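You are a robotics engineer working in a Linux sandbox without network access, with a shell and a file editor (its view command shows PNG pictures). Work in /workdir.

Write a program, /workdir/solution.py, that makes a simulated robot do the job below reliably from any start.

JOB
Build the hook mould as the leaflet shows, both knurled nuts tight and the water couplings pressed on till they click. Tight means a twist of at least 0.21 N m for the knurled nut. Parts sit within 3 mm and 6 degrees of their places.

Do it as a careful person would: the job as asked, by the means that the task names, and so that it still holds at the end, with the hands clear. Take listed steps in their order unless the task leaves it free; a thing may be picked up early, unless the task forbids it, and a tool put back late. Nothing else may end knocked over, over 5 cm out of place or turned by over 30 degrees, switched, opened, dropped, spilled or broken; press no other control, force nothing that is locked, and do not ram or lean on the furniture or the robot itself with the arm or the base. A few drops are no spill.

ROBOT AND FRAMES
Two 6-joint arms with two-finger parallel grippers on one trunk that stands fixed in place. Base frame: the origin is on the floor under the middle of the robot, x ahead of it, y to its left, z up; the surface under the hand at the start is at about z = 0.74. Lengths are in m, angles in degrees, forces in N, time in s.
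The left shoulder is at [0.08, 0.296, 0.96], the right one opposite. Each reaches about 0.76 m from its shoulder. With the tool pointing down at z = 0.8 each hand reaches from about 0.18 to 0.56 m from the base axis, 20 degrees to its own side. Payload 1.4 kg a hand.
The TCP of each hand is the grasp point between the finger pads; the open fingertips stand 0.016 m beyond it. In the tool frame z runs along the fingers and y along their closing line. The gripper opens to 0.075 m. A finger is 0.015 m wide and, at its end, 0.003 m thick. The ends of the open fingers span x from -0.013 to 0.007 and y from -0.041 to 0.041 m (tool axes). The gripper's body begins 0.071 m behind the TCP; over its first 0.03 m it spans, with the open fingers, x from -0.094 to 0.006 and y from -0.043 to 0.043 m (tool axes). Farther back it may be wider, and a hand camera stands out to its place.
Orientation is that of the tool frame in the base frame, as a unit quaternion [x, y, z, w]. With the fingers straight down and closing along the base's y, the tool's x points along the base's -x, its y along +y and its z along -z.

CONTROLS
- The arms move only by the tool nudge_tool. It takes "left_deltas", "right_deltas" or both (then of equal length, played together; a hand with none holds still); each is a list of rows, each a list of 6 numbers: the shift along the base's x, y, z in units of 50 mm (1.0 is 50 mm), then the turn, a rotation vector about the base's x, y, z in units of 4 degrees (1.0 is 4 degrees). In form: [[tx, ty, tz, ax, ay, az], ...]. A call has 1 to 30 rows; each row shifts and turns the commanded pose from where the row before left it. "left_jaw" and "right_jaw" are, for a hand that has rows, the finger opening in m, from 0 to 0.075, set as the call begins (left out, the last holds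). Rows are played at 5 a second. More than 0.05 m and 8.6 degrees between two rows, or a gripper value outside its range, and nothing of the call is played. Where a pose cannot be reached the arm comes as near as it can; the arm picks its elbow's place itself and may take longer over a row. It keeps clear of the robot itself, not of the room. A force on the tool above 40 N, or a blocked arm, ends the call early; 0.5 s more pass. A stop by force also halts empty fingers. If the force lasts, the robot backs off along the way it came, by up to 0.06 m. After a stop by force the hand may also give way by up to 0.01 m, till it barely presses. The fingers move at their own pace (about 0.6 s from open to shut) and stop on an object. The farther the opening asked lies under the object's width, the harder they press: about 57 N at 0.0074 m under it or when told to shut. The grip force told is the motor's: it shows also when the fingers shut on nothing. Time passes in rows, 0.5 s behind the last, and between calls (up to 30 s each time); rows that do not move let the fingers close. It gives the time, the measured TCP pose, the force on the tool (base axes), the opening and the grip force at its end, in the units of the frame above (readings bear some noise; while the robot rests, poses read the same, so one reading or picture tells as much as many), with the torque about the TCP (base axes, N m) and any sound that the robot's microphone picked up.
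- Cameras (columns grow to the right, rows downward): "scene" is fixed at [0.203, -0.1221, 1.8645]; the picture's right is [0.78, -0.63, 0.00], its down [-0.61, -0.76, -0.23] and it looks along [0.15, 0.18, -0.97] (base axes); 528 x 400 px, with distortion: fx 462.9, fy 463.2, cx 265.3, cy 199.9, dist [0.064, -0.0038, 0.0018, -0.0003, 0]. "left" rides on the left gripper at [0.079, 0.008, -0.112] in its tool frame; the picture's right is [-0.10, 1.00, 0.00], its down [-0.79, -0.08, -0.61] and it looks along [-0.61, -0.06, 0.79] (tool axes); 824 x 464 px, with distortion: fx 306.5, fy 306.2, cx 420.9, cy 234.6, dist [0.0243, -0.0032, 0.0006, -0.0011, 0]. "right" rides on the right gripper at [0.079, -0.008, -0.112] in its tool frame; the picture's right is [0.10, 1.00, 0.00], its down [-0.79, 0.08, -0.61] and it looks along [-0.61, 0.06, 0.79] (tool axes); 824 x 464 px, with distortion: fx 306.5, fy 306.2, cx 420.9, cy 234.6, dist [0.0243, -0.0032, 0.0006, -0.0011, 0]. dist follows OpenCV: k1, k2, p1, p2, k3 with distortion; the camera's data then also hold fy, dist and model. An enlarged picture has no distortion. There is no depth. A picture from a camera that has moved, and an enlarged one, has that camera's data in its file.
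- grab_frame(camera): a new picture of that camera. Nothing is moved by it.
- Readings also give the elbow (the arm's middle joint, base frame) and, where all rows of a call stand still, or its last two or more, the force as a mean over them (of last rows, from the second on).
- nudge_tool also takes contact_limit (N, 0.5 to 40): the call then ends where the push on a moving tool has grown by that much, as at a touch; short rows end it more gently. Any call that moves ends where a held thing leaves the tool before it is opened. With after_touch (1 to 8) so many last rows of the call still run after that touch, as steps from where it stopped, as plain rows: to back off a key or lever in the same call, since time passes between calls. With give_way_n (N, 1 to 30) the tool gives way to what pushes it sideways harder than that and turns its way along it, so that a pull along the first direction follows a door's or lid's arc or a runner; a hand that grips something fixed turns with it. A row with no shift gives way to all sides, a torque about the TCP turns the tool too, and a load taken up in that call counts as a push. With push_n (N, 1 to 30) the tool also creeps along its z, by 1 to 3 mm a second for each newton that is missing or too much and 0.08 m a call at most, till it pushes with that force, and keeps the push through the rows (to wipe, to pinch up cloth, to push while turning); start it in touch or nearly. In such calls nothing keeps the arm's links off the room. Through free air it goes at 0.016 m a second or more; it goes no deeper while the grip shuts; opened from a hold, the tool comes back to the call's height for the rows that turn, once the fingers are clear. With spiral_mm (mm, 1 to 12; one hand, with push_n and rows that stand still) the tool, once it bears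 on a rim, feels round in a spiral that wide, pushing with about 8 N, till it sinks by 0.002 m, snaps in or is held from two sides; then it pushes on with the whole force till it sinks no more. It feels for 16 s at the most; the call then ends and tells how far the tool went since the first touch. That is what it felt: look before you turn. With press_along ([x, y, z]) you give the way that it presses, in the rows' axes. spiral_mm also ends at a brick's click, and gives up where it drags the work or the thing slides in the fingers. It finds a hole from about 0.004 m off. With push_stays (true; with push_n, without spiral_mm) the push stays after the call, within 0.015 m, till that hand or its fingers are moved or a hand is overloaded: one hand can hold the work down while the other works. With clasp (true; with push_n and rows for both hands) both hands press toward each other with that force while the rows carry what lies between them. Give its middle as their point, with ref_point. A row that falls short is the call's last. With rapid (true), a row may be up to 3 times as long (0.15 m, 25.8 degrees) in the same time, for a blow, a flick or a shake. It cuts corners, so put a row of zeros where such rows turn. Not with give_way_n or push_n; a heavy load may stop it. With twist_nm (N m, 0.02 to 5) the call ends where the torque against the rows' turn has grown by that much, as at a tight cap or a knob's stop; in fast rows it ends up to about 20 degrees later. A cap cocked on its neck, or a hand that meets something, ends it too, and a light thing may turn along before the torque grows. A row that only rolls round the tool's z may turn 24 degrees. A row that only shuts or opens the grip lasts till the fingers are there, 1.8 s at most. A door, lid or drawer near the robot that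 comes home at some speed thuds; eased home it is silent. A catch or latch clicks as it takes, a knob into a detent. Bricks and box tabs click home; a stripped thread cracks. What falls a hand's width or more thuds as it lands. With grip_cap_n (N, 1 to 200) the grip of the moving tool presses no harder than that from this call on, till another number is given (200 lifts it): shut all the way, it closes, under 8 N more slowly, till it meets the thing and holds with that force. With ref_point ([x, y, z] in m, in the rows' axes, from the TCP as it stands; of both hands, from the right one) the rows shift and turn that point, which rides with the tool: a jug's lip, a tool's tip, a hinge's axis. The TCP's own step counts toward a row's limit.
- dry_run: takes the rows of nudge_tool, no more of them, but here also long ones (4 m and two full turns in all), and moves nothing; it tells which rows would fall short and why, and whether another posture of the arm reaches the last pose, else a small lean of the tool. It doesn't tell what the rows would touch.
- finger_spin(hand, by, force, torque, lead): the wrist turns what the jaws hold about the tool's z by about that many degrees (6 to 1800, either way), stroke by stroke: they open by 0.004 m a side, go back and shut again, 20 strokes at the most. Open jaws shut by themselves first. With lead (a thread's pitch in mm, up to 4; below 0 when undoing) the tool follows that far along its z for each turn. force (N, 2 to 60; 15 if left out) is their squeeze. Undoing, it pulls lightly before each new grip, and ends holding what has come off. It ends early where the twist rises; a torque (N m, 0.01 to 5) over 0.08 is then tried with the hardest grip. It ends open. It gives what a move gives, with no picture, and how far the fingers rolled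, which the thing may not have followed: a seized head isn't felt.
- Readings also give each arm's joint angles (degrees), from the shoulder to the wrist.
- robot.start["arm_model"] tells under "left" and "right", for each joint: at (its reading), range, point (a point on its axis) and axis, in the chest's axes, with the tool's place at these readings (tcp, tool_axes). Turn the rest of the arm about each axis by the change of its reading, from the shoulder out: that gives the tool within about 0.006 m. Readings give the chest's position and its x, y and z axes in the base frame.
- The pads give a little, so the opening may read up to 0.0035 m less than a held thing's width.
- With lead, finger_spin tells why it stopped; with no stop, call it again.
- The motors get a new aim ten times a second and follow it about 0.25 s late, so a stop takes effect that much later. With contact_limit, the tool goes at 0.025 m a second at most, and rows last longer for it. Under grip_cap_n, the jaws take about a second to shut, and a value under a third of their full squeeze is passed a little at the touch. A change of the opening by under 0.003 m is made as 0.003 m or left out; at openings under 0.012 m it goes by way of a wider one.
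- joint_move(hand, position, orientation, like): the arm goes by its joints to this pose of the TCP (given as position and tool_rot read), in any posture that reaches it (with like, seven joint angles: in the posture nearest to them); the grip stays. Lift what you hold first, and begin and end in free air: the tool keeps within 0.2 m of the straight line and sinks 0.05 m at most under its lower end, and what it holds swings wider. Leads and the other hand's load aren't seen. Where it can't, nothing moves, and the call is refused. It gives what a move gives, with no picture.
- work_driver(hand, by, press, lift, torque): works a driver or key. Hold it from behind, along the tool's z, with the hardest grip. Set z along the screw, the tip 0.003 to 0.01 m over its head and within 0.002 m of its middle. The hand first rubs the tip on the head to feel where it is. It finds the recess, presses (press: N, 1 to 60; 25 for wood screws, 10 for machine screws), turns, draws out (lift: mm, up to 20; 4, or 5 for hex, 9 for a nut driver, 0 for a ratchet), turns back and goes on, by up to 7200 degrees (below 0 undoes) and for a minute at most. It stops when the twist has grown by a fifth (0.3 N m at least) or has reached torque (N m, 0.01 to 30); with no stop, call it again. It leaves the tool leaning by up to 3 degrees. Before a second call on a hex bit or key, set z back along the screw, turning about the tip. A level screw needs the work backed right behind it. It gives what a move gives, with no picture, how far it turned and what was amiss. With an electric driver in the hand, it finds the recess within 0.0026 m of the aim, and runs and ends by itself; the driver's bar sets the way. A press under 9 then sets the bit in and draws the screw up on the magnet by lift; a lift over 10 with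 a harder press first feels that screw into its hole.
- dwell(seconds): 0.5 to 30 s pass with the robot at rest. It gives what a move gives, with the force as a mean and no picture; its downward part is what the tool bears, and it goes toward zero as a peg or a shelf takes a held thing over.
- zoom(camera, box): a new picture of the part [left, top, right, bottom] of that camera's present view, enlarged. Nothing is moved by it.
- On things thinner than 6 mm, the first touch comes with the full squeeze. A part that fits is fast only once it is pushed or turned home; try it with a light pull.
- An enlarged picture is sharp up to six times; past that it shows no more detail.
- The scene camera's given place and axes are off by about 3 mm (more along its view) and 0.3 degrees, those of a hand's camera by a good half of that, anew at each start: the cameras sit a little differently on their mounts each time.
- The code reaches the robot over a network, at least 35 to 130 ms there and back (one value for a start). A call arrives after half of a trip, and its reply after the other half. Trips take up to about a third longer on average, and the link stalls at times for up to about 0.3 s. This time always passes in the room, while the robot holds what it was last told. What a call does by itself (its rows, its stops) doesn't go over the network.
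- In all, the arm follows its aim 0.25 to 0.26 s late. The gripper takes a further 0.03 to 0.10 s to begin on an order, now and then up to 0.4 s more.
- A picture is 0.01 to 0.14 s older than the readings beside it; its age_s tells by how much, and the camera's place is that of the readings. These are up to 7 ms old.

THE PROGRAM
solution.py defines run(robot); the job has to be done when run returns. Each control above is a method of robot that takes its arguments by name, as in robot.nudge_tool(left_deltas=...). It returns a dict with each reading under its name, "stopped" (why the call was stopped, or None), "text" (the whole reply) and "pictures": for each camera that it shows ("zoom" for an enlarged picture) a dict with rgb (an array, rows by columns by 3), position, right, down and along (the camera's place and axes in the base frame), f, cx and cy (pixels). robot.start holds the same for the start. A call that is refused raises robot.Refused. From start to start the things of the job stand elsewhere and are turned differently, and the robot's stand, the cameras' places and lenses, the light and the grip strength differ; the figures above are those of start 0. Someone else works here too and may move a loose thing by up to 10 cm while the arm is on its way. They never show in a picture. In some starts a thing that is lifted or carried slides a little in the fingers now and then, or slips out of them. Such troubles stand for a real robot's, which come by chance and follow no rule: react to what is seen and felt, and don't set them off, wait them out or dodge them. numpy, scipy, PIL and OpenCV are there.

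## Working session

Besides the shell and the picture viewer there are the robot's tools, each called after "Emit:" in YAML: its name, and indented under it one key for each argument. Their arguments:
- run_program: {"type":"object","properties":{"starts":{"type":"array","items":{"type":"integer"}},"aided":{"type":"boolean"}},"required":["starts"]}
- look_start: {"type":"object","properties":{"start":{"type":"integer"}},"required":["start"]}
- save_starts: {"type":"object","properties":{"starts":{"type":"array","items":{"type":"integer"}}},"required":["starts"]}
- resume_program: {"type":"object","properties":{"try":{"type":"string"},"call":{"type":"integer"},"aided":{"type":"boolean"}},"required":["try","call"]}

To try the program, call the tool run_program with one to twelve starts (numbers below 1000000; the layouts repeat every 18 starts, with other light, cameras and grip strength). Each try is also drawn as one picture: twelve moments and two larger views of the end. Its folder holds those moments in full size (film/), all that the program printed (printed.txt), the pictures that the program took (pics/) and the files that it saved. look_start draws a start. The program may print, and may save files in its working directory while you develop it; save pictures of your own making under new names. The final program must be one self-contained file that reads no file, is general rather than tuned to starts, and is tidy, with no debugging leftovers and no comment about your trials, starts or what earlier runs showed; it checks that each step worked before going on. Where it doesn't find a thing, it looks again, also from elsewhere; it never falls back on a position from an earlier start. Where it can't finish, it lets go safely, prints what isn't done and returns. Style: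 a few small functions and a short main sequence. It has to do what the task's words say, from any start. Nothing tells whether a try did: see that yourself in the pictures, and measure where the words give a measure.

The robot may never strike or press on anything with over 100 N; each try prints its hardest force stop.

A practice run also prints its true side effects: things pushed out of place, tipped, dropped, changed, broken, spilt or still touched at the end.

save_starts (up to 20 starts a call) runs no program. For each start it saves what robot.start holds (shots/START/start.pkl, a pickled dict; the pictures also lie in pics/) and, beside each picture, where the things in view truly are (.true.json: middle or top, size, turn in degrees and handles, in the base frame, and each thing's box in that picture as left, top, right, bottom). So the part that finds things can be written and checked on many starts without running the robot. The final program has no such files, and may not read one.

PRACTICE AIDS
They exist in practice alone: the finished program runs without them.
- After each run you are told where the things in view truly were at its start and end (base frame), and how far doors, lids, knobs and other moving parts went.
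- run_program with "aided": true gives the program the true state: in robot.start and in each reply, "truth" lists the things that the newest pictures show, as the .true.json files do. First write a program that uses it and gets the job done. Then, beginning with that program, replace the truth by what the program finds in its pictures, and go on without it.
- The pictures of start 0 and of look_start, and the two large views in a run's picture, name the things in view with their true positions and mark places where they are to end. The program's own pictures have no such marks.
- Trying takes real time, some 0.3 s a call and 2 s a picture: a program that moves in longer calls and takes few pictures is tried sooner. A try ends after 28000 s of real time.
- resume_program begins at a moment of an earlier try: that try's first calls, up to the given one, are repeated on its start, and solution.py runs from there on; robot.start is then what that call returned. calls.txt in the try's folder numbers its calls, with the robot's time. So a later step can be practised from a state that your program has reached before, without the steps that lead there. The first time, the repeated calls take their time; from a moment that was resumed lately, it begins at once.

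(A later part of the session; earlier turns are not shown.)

View /workdir/tmp/z.png

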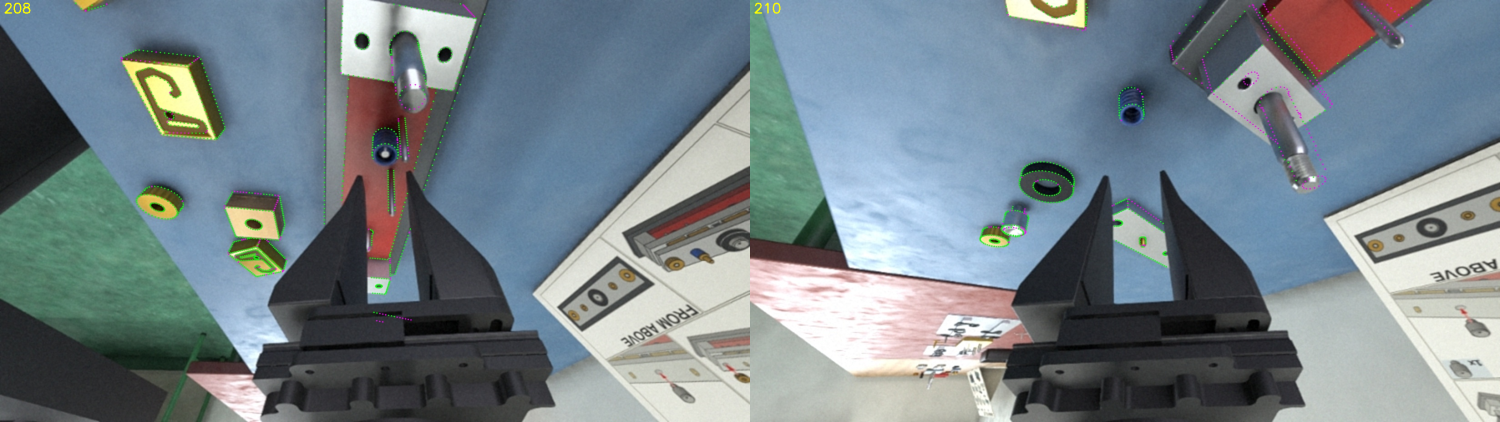

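```bash
cd /workdir && wc -l src/*.py *.py
```

```text
   179 src/a_geometry.py
    85 src/b_parts.py
   188 src/c_arm.py
   208 src/d_fit.py
   136 src/e_find.py
   156 src/f_world.py
   203 src/g_plan.py
   374 src/h_work.py
    13 bias.py
    41 dev.py
     6 ed.py
    56 harness.py
    46 kin.py
    24 kin0.py
    12 lg.py
    27 meas.py
    14 mont.py
     4 plain.py
    22 reach.py
     9 sh.py
    43 shapes_dev.py
     4 solution.py
    12 st.py
     9 t_base.py
    51 t_body.py
    37 t_cal.py
    42 t_cal2.py
    28 t_cal3.py
    13 t_dims.py
    12 t_find.py
    26 t_finger.py
    14 t_fr.py
    14 t_lag.py
    16 t_leaf.py
    15 t_map.py
    20 t_mount.py
    16 t_mount2.py
    14 t_plan.py
    20 t_rect.py
    10 t_refit.py
    13 t_stiff.py
    18 t_stroke.py
    10 t_wb.py
    11 t_why.py
    20 t_world.py
    21 t_zoom.py
    62 vdev.py
  2374 total
```

```bash
cd /workdir && cat src/a_geometry.py src/b_parts.py src/c_arm.py
```

```text
import functools

import cv2
import numpy as np
from scipy.optimize import least_squares
from scipy.spatial import ConvexHull
from scipy.spatial.transform import Rotation

cv2.setNumThreads(1)

# ---------------------------------------------------------------- geometry

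TABLE = 740.0
BARE, GREY, BRASS, RED, BLUE, UNSEEN = range(6)
RANDOM = np.random.default_rng(0)


def turn(axis, degrees):
    """Rotation matrix about a coordinate axis (0, 1, 2)."""
    c, s = np.cos(np.radians(degrees)), np.sin(np.radians(degrees))
    i, j = (axis + 1) % 3, (axis + 2) % 3
    R = np.eye(3)
    R[i, i], R[i, j], R[j, i], R[j, j] = c, -s, s, c
    return R


def pose(p=(0, 0, 0), R=np.eye(3)):
    T = np.eye(4)
    T[:3, :3], T[:3, 3] = R, p
    return T


def flat(x, y, z, yaw=0.0):
    return pose((x, y, z), turn(2, yaw))


def inv(T):
    return pose(-T[:3, :3].T @ T[:3, 3], T[:3, :3].T)


def apply(T, points):
    return np.asarray(points, float) @ T[:3, :3].T + T[:3, 3]


def from_twist(v):
    """Pose from a shift and a rotation vector in degrees."""
    return pose(v[:3], cv2.Rodrigues(np.radians(np.asarray(v[3:], float)))[0])


def to_twist(T):
    return np.r_[T[:3, 3], Rotation.from_matrix(T[:3, :3]).as_rotvec(degrees=True)]


def raised(T, height):
    return pose((0, 0, height)) @ T


def heading(T):
    return np.degrees(np.arctan2(T[1, 0], T[0, 0]))


def lean(T):
    return np.degrees(np.arccos(np.clip(T[2, 2], -1, 1)))


def norm(v):
    return np.sqrt(np.einsum("...i,...i", v, v))


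def apply_all(poses, points):
    return points @ poses[:, :3, :3].transpose(0, 2, 1) + poses[:, None, :3, 3]


def from_twists(twists):
    T = np.tile(np.eye(4), (len(twists), 1, 1))
    T[:, :3, :3], T[:, :3, 3] = Rotation.from_rotvec(twists[:, 3:], degrees=True).as_matrix(), twists[:, :3]
    return T


def some(count, limit):
    """Indices of at most `limit` items, evenly spread."""
    return np.linspace(0, count - 1, min(count, limit)).astype(int)


class Shape:
    """Convex solids (for hiding and collisions) and the edges that a camera can see."""

    FACES = 18

    def __init__(self, tint=GREY):
        self.tint, self.corners, self.rods, self.planes = tint, [], [], np.zeros((0, self.FACES, 4))
        self.points, self.steps, self.skin = np.zeros((3, 0, 3))
        self.tints = np.zeros(0, int)

    def solid(self, corners, tint=None):
        hull = ConvexHull(corners)
        self.planes = np.r_[self.planes, [np.resize(np.unique(hull.equations.round(5), axis=0), (self.FACES, 4))]]
        weights = RANDOM.dirichlet((0.6, 0.6, 0.6), int(hull.area / 8 / len(hull.simplices)) + 5)
        skin = np.vstack([hull.points, *(weights @ hull.points[hull.simplices])])
        skin = skin[np.unique(np.floor(skin / max(3, hull.area ** 0.5 / 30)), axis=0, return_index=True)[1]]
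        self.skin, self.tints = np.r_[self.skin, skin], np.r_[self.tints, [tint or self.tint] * len(skin)]
        self.corners.append(hull.points)
        self.centres = np.array([(c.min(0) + c.max(0)) / 2 for c in self.corners])
        self.radii = np.array([norm(c - m).max() for c, m in zip(self.corners, self.centres)])
        self.low, self.high = np.vstack(self.corners).min(0), np.vstack(self.corners).max(0)
        return self

    def line(self, *path):
        for a, b in zip(np.array(path[:-1], float), np.array(path[1:], float)):
            n = int(np.ceil(norm(b - a) / (2.5 if norm(b - a) < 60 else 5)))
            self.points = np.r_[self.points, a + (np.arange(n)[:, None] + 0.5) / n * (b - a)]
            self.steps = np.r_[self.steps, np.tile((b - a) / n, (n, 1))]
        return self

    def outline(self, corners, z):
        return self.line(*[(x, y, z) for x, y in corners + corners[:1]])

    def circle(self, x, y, r, z):
        a = np.linspace(0, 2 * np.pi, int(8 + 2 * r), endpoint=False)
        self.points = np.r_[self.points, np.c_[x + r * np.cos(a), y + r * np.sin(a), 0 * a + z]]
        self.steps = np.r_[self.steps, np.c_[-np.sin(a), np.cos(a), 0 * a] * r * a[1]]
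        return self

    def block(self, x0, x1, y0, y1, z0, z1):
        return self.solid([(x, y, z) for x in (x0, x1) for y in (y0, y1) for z in (z0, z1)])

    def frame(self, length, width, z0, z1):
        corners = rectangle(0, length, width)
        for x, y in corners:
            self.line((x, y, z0), (x, y, z1))
        return self.outline(corners, z0).outline(corners, z1)

    def box(self, length, width, height, bevel=0.0):
        x, y = length / 2 - bevel, width / 2 - bevel
        return self.block(-x, x, -y, y, bevel, height - bevel).frame(2 * x, 2 * y, bevel, height - bevel)

    def rod(self, x, y, r, z0, z1, rims=(), tint=None):
        a = np.arange(16) * np.pi / 8
        self.solid([(x + r * c, y + r * s, z) for c, s in zip(np.cos(a), np.sin(a)) for z in (z0, z1)], tint)
        self.rods += [(x, y, r, z) for z in np.arange(z0 + 1.25, z1, 2.5)]
        for z in rims:
            self.circle(x, y, r, z)
        return self

    def edges(self, eye):
        """Edge points and their steps along the edge, with the outlines of rods as seen from eye."""
        if not self.rods:
            return self.points, self.steps
        x, y, r, z = np.array(self.rods * 2).T
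        side = np.repeat([1, -1], len(self.rods))
        away = np.maximum(np.hypot(eye[0] - x, eye[1] - y), r)
        a = np.arctan2(eye[1] - y, eye[0] - x) + side * np.arccos(r / away)
        outline = np.c_[x + r * np.cos(a), y + r * np.sin(a), z]
        return np.r_[self.points, outline], np.r_[self.steps, np.tile((0, 0, 2.5), (len(z), 1))]


def rectangle(x, length, width):
    return [(x + i * length / 2, j * width / 2) for i, j in ((-1, -1), (1, -1), (1, 1), (-1, 1))]


class Body:
    """Something with a pose that pictures can improve."""

    def __init__(self, kind, T, stance=np.eye(4), shape=None):
        self.kind, self.pose, self.stance, self.shape = kind, T, stance, shape or SHAPES[kind]
        self.sigma, self.share = 3.0, None

    def footing(self):
        """The level frame on the table under a body that rests in its stance."""
        T = self.pose @ inv(self.stance)
        return flat(*T[:2, 3], TABLE, heading(T))

    def drop(self, eye):
        """Shift the body along the line of sight till it rests on the table."""
        ray, height = self.pose[:3, 3] - eye, (self.pose @ inv(self.stance))[2, 3] - TABLE
        self.pose = pose(-ray * height / ray[2]) @ self.pose
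        self.pose = self.footing() @ self.stance


# ---------------------------------------------------------------- the parts (origin: middle of the underside)

POST, GUIDE, NIPPLE = 106, 49, 58
POCKETS = (-69, -29, 29, 69)
PINS = ((-63, 8.5), (-23, 8.5), (23, -8.5), (63, -8.5))
HOOK = [(-13.3, 16.9), (-3.4, 20.7), (6, 17), (7.7, 6.7), (2.5, 3.6), (0.4, 6.4), (3.5, 8.6), (2.4, 13.9), (-3.5, 16.3),
        (-9.8, 13.8), (-9.9, -3.9), (13, -9.5), (14.9, -12.5), (14.6, -16.5), (12, -19.3), (-12.5, -21.3), (-15.3, -19.2)]


def make_shapes():
    base, ejector, cover = Shape().box(262, 80, 16), Shape(RED).box(176, 50, 10), Shape().box(242, 56, 12)
    pocket = Shape().block(-121, 121, -28, 28, 0, 10).frame(242, 56, 0, 16)
    spacer = Shape().box(30, 56, 30).circle(0, 0, 6.6, 30)
    runner = Shape().box(14, 48, 16, 0.45)
    for k in (-1, 1):
        base.rod(k * POST, 0, 6, 16, 83, [16]).rod(k * POST, 0, 5.2, 83, 96.5).circle(k * POST, 0, 4, 98)
        base.rod(k * GUIDE, 0, 4, 16, 40, [16]).circle(k * GUIDE, 0, 2.2, 44).rod(k * POST, k * 19, 2.5, 16, 22)
        spacer.circle(0, k * 19, 3.1, 30)
        ejector.circle(k * GUIDE, 0, 4.5, 10)
        pocket.block(-121, 121, k * 24.5, k * 28, 10, 16).circle(k * POST, 0, 6.6, 16)
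        for x0, x1 in ((7.5, 10.5), (47.5, 50.5), (87.5, 121)):
            pocket.block(k * x0, k * x1, -28, 28, 10, 16)
        runner.line((-7, 2 * k, 16), (7, 2 * k, 16))
        cover.circle(k * POST, 0, 6.6, 12).rod(k * NIPPLE, 0, 3.6, 12, 20, [12], BRASS).circle(k * NIPPLE, 0, 2, 22)
    for x, y in PINS:
        ejector.rod(x, y, 2, 10, 53, tint=UNSEEN)
        pocket.circle(x, y, 2.6, 10)
    for x in (0, *POCKETS):
        pocket.outline(rectangle(x, 37 if x else 15, 49), 16).outline(rectangle(x, 37 if x else 15, 49), 10)
    insert = Shape(BRASS).box(36, 48, 16, 0.35).circle(-6.1, -8.4, 2.55, 16).outline(HOOK, 16.1)
    return {
        "base": base, "pocket plate": pocket, "cover plate": cover.circle(0, 0, 6.6, 12), "ejector plate": ejector,
        "spacer": spacer, "insert": insert.outline([(-9.3, -12.5), (9.4, -13.1), (9.4, -15.6), (-9.3, -15.3)], 16.1),
        "wooden block": Shape(BRASS).box(40, 40, 20).circle(0, 0, 7, 20),
        "ring": Shape().rod(0, 0, 23, 0, 10, [0, 10]).circle(0, 0, 11.7, 10),
        "runner bar": runner,
        "coupling": Shape(BLUE).rod(0, 0, 8.5, 0, 16, [0, 16]).circle(0, 0, 4, 0)
        .rod(0, 0, 8.5, 16, 18.5, [18.5], BRASS).rod(0, 0, 3.8, 18.5, 34, [34], BRASS),
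        "nut": Shape(BRASS).rod(0, 0, 14.9, 3.5, 14, [3.5, 14]).rod(0, 0, 10, 0, 3.5).circle(0, 0, 5.2, 14),
        "bush": Shape().rod(0, 0, 11, 11.5, 28, [11.5, 28]).rod(0, 0, 5.8, 0, 11.5).circle(0, 0, 9.3, 29.7),
        "spring": Shape(BLUE).rod(0, 0, 7.8, 0, 19, [1.3, 18]).circle(0, 0, 5.5, 18),
    }


@functools.lru_cache(maxsize=None)
def hand_shape(gap):
    """The gripper with its camera and wrist, in the tool frame."""
    hand = Shape().block(-94, 8, -45, 45, -105, -70).block(-85, 5, -38, 38, -210, -105).block(5, 94, -22, 22, -140, -116)
    sections = ((16, -5, 3), (-9, -31, 7.5), (-54, -90, 26))
    for k in (-1, 1):
        for piece in (sections[:2], sections[1:]):
            hand.solid([(x, k * (gap / 2 + y), z) for z, back, width in piece for x in (back, 7) for y in (0, width)])
        hand.block(-94, 8, k * gap / 2, k * (gap / 2 + 28), -75, -54)
    return hand


def finger_outline(gap):
    """The fingers' outlines as their own camera sees them."""
    fingers = Shape().block(0, 1, 0, 1, -201, -200)
    for k in (-1, 1):
        for path in (((7.5, 2.15, 12.1), (7.5, 6.55, -12.9), (7.5, 18.6, -41.9)), ((7.5, -0.2, 13.2), (7.5, 1.8, 13.2)),
                     ((-10.8, 0, 10.1), (-25.4, 0, -10.9), (-38.6, 0, -31.9))):
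            fingers.line(*[(x, k * (gap / 2 + y), z) for x, y, z in path])
    return fingers


SHAPES = make_shapes()
COUNTS = dict.fromkeys(SHAPES, 1) | {"spacer": 2, "spring": 2, "insert": 4, "nut": 2, "coupling": 2}
TURNS = dict.fromkeys(SHAPES, 180) | dict.fromkeys(("ring", "nut", "bush", "spring", "coupling"), 0) | {"insert": 360}
WAISTS = {"spacer": 15, "insert": 8, "runner bar": 8, "spring": 9.5, "nut": 8.7, "bush": 19.7, "ring": 5, "coupling": 11}
UPRIGHT = np.eye(4)


def stances(kind):
    """The ways in which a thing can rest on the table; the usual one comes first."""
    if kind not in WAISTS:
        return [UPRIGHT]
    rolls = {"spacer": [(0, 90), (1, 90)], "spring": [(1, 90)], "coupling": [(1, 90)], "ring": [(1, 90)],
             "runner bar": [(1, 90), (1, 180), (0, 90)], "insert": [(1, 180), (1, 90), (1, -90), (0, 90), (0, -90)]}
    turned = [pose(R=turn(*roll)) @ pose((0, 0, -WAISTS[kind])) for roll in rolls.get(kind, [(1, 90), (1, 180)])]
    turned = [raised(T, -apply(T, np.vstack(SHAPES[kind].corners))[:, 2].min()) for T in turned]
    return turned + [UPRIGHT] if kind == "coupling" else [UPRIGHT] + turned


STANCES = {kind: stances(kind) for kind in SHAPES}
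# ---------------------------------------------------------------- arms

LINKS = ((0, 0, 0), (20, 0, 0), (0, 0, 264), (0, 0, 252.2), (0, 0, 74), (0, 0, 0))
AXES = (2, 1, 1, 1, 0, 2)
BENT = np.array([0, 0, -13.76, 13.76, 0, 0])
LOW, HIGH = np.array([[-148, -88, 26, -88, -88, -118], [148, 118, 175, 88, 88, 118]])
STIFFNESS = np.radians([80, 80, 80, 8, 7, 7])
TCP, PAD = pose((44, 0, 166.3)), pose((1, 0, 10))
DOWN = pose(R=turn(1, 180))
MOUNTS = {"left": (79, 7.75, -112, -28.41, -31.36, 91.78), "right": (79, -7.75, -112, -30.56, -27.74, 81.13)}


class Trouble(Exception):
    """A step did not go as planned."""


def chain(q, errors=None):
    """The frames from the shoulder to the TCP, each followed by a small error twist."""
    errors = [np.eye(4)] * 8 if errors is None else from_twists(errors)
    frames = [errors[0]]
    for link, axis, angle, error in zip(LINKS, AXES, q + BENT, errors[1:]):
        frames.append(frames[-1] @ pose(link, turn(axis, angle)) @ error)
    return frames + [frames[-1] @ TCP @ errors[7]]


def solve(T):
    """Joint angles for TCP poses relative to the shoulder; out of reach gives a straight elbow."""
    R = T[..., :3, :3]
    x, y, z = np.moveaxis(T[..., :3, 3] - R @ TCP[:3, 3], -1, 0)
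    swing = np.arctan2(y, x)
    c, s = np.cos(swing)[..., None], np.sin(swing)[..., None]
    out, side = c * R[..., 0, :] + s * R[..., 1, :], c * R[..., 1, :] - s * R[..., 0, :]
    pitch = np.arctan2(out[..., 2], R[..., 2, 2]) % (2 * np.pi)
    r, h = np.hypot(x, y) - 20 - 74 * np.sin(pitch), z - 74 * np.cos(pitch)
    bend = np.arccos(np.clip((r * r + h * h - 264 ** 2 - 252.2 ** 2) / (2 * 264 * 252.2), -1, 1))
    lift = np.arctan2(r, h) - np.arctan2(252.2 * np.sin(bend), 264 + 252.2 * np.cos(bend))
    wrist = pitch - lift - bend, -np.arcsin(side[..., 2].clip(-1, 1)), np.arctan2(side[..., 0], side[..., 1])
    return np.degrees(np.stack((swing, lift, bend, *wrist), -1)) - BENT


def margin(q):
    return np.minimum(q - LOW, HIGH - q).min(-1)


def leverage(q, point):
    """The joint torques (N m) for each unit of force at a point of the tool, and of torque (base axes)."""
    frames = chain(q)
    point = apply(frames[-1], point)
    return np.array([np.r_[np.cross(F[:3, i], point - F[:3, 3]) / 1000, F[:3, i]] for F, i in zip(frames[1:], AXES)])


class Kinematics:
    """Where the hand truly is for given joint readings; a Kalman filter learns the arm's errors."""

    def __init__(self, side):
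        self.shoulder = pose((60, 300 * side, 960))
        sizes = np.tile([1.5, 1.5, 1.5, 0.1, 0.1, 0.1], (9, 1))
        sizes[0, :2], sizes[7], sizes[8] = 20, (1.5, 1.5, 1.5, 0.5, 0.7, 0.5), 0.7
        self.offsets = [6 * (j + 1) + 3 + axis for j, axis in enumerate(AXES)]
        sizes.flat[self.offsets] = 2.5
        self.errors, self.doubt, self.last = np.zeros(54), np.diag(sizes.ravel() ** 2), np.zeros(6)

    @staticmethod
    def loads(q):
        """How much the hand's weight bends each joint."""
        return -3.3 * leverage(q, (-44, 0, -116))[:, 2]

    def frames(self, q):
        return [self.shoulder @ F for F in chain(q + self.errors[48:] * self.loads(q), self.errors[:48].reshape(8, 6))]

    def tool(self, q):
        return self.frames(q)[-1]

    def roughly(self, T):
        """Joint readings for one or many tool poses, good to a degree."""
        stand, tool = self.shoulder @ from_twist(self.errors[:6]), from_twist(self.errors[42:48])
        return solve(inv(stand) @ T @ inv(tool)) - self.errors[self.offsets]

    def joints(self, T):
        q = goal = self.roughly(T)
        for _ in range(3):
            q = q + goal - self.roughly(self.tool(q))
        return q

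    def slope(self, q):
        frames = self.frames(q)
        H = np.hstack([carry_twist(inv(F) @ frames[-1]) for F in frames])
        return np.c_[H, H[:, self.offsets] * self.loads(q)]

    def loosen(self, degrees):
        self.doubt[self.offsets, self.offsets] += np.square(degrees)

    def expect(self, q):
        """The covariance of the tool's pose; play in the gears adds to it whenever the joints have moved."""
        motion, self.last = np.abs(q - self.last), q
        self.loosen(np.sqrt(np.minimum(motion, 0.06) ** 2 + 1e-4 * motion + 1e-4))
        H = self.slope(q)
        return H @ self.doubt @ H.T

    def learn(self, q, T, covariance):
        """Take in a tool pose and its covariance that were fitted with this filter's own as a prior."""
        H = self.slope(q)
        prior = H @ self.doubt @ H.T
        gain = self.doubt @ H.T @ np.linalg.inv(prior)
        for _ in range(3):
            self.errors += gain @ to_twist(inv(self.tool(q)) @ T)
        self.doubt -= gain @ (prior - covariance) @ gain.T


class Arm:
    def __init__(self, robot, name):
        self.robot, self.name, self.side = robot, name, 1 if name == "left" else -1
        self.model, self.mount = Kinematics(self.side), from_twist(MOUNTS[name])
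        self.held = self.grip = None
        self.note(robot.start)
        self.aim = self.q
        self.find_mount(View(robot.start["pictures"][name], self))

    def find_mount(self, view):
        """Correct the camera's place on the hand by where it sees the fingers."""
        fingers = Body("fingers", view.hand.pose, shape=finger_outline(self.gap))
        fit([view], [fingers], [Hint(fingers, (2, 2, 2, 0.1, 0.1, 0.1), fingers.pose)], reaches=(8, 5, 3, 2))
        self.mount = inv(fingers.pose) @ view.camera

    def feel(self, view):
        """Find by sight how the held part lies in the fingers; it may have slid."""
        body, hand, found = self.held, view.hand, []
        slide = np.array([1, 0.3, 1, 0.4, 1.5, 0.4]) * (1, 1, 1, 1, min(1, 50 / body.shape.high[0]), 1)
        for spread in (0.5, 4):
            body.pose = hand.pose @ self.grip
            if spread > 1:
                body.pose = align(view, [body], [hand], hand.pose @ PAD, np.diag(spread * slide) ** 2) @ body.pose
            hint = Hint(body, spread * slide, hand.pose @ self.grip, axes=inv(self.grip) @ PAD)
            found.append((fit([view], [body], [hint], [hand], (5, 3, 2)).share[body] - 0.05 * len(found), body.pose))
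            if found[0][0] > self.fit_share - 0.06:
                break
        share, T = max(found, key=lambda f: f[0])
        if share > 0.4:
            NOTE("   feel", self.fit_share, [round(f[0], 2) for f in found], to_twist(inv(hand.pose @ PAD) @ T @ inv(self.grip) @ PAD))  #D
            self.grip, self.fit_share = inv(hand.pose) @ T, share
        body.pose = hand.pose @ self.grip

    def note(self, reply):
        R = Rotation.from_quat(reply[self.name + "_tool_rot"]).as_matrix()
        self.q = solve(inv(self.model.shoulder) @ pose(np.multiply(reply[self.name + "_position"], 1000), R))
        self.gap, self.reply = 1000 * reply[self.name + "_finger_gap"], reply

    @property
    def pose(self):
        return self.model.tool(self.q)

    def hand(self):
        return Body("hand", self.pose, shape=hand_shape(round(self.gap)))

    def look(self):
        return View(self.robot.grab_frame(camera=self.name)["pictures"][self.name], self)

    def play(self, path, step=40, jaw=None, rest=0, **options):
        """Move the aim through joint waypoints, in rows of at most `step` mm."""
        poses = [chain(self.aim)[-1]]
        for a, b in zip([self.aim, *path], path):
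            n = int(np.ceil(max(np.abs(b - a) @ (9, 9, 8, 4.5, 3.5, 1) / step / 3, 1)))
            while True:
                leg = [chain(a + (b - a) * k / n)[-1] for k in range(n + 1)]
                size = max(max(norm(r[:3]) * 50 / step, norm(r[3:]) * 4 / min(8.4, step / 3)) for r in rows_between(leg))
                if size <= 1:
                    break
                n = max(n + 1, int(n * size))
            poses += leg[1:]
        rows = rows_between(poses + poses[-1:] * rest)
        if jaw is not None:
            options[self.name + "_jaw"] = float(np.clip(jaw, 0, 75)) / 1000
        for i in range(0, len(rows), 30):
            self.note(self.robot.nudge_tool(**{self.name + "_deltas": rows[i:i + 30]}, **options))
            if self.reply["stopped"]:
                self.aim = self.q
                raise Trouble(self.reply["stopped"])
        self.aim = path[-1] if len(path) else self.aim
        CALL(self)  #D

    def jaw(self, gap, force=200):
        self.play([], jaw=gap, rest=4, grip_cap_n=force)


def rows_between(poses):
    return [[*(b[:3, 3] - a[:3, 3]) / 50, *to_twist(b @ inv(a))[3:] / 4] for a, b in zip(poses, poses[1:])]
```

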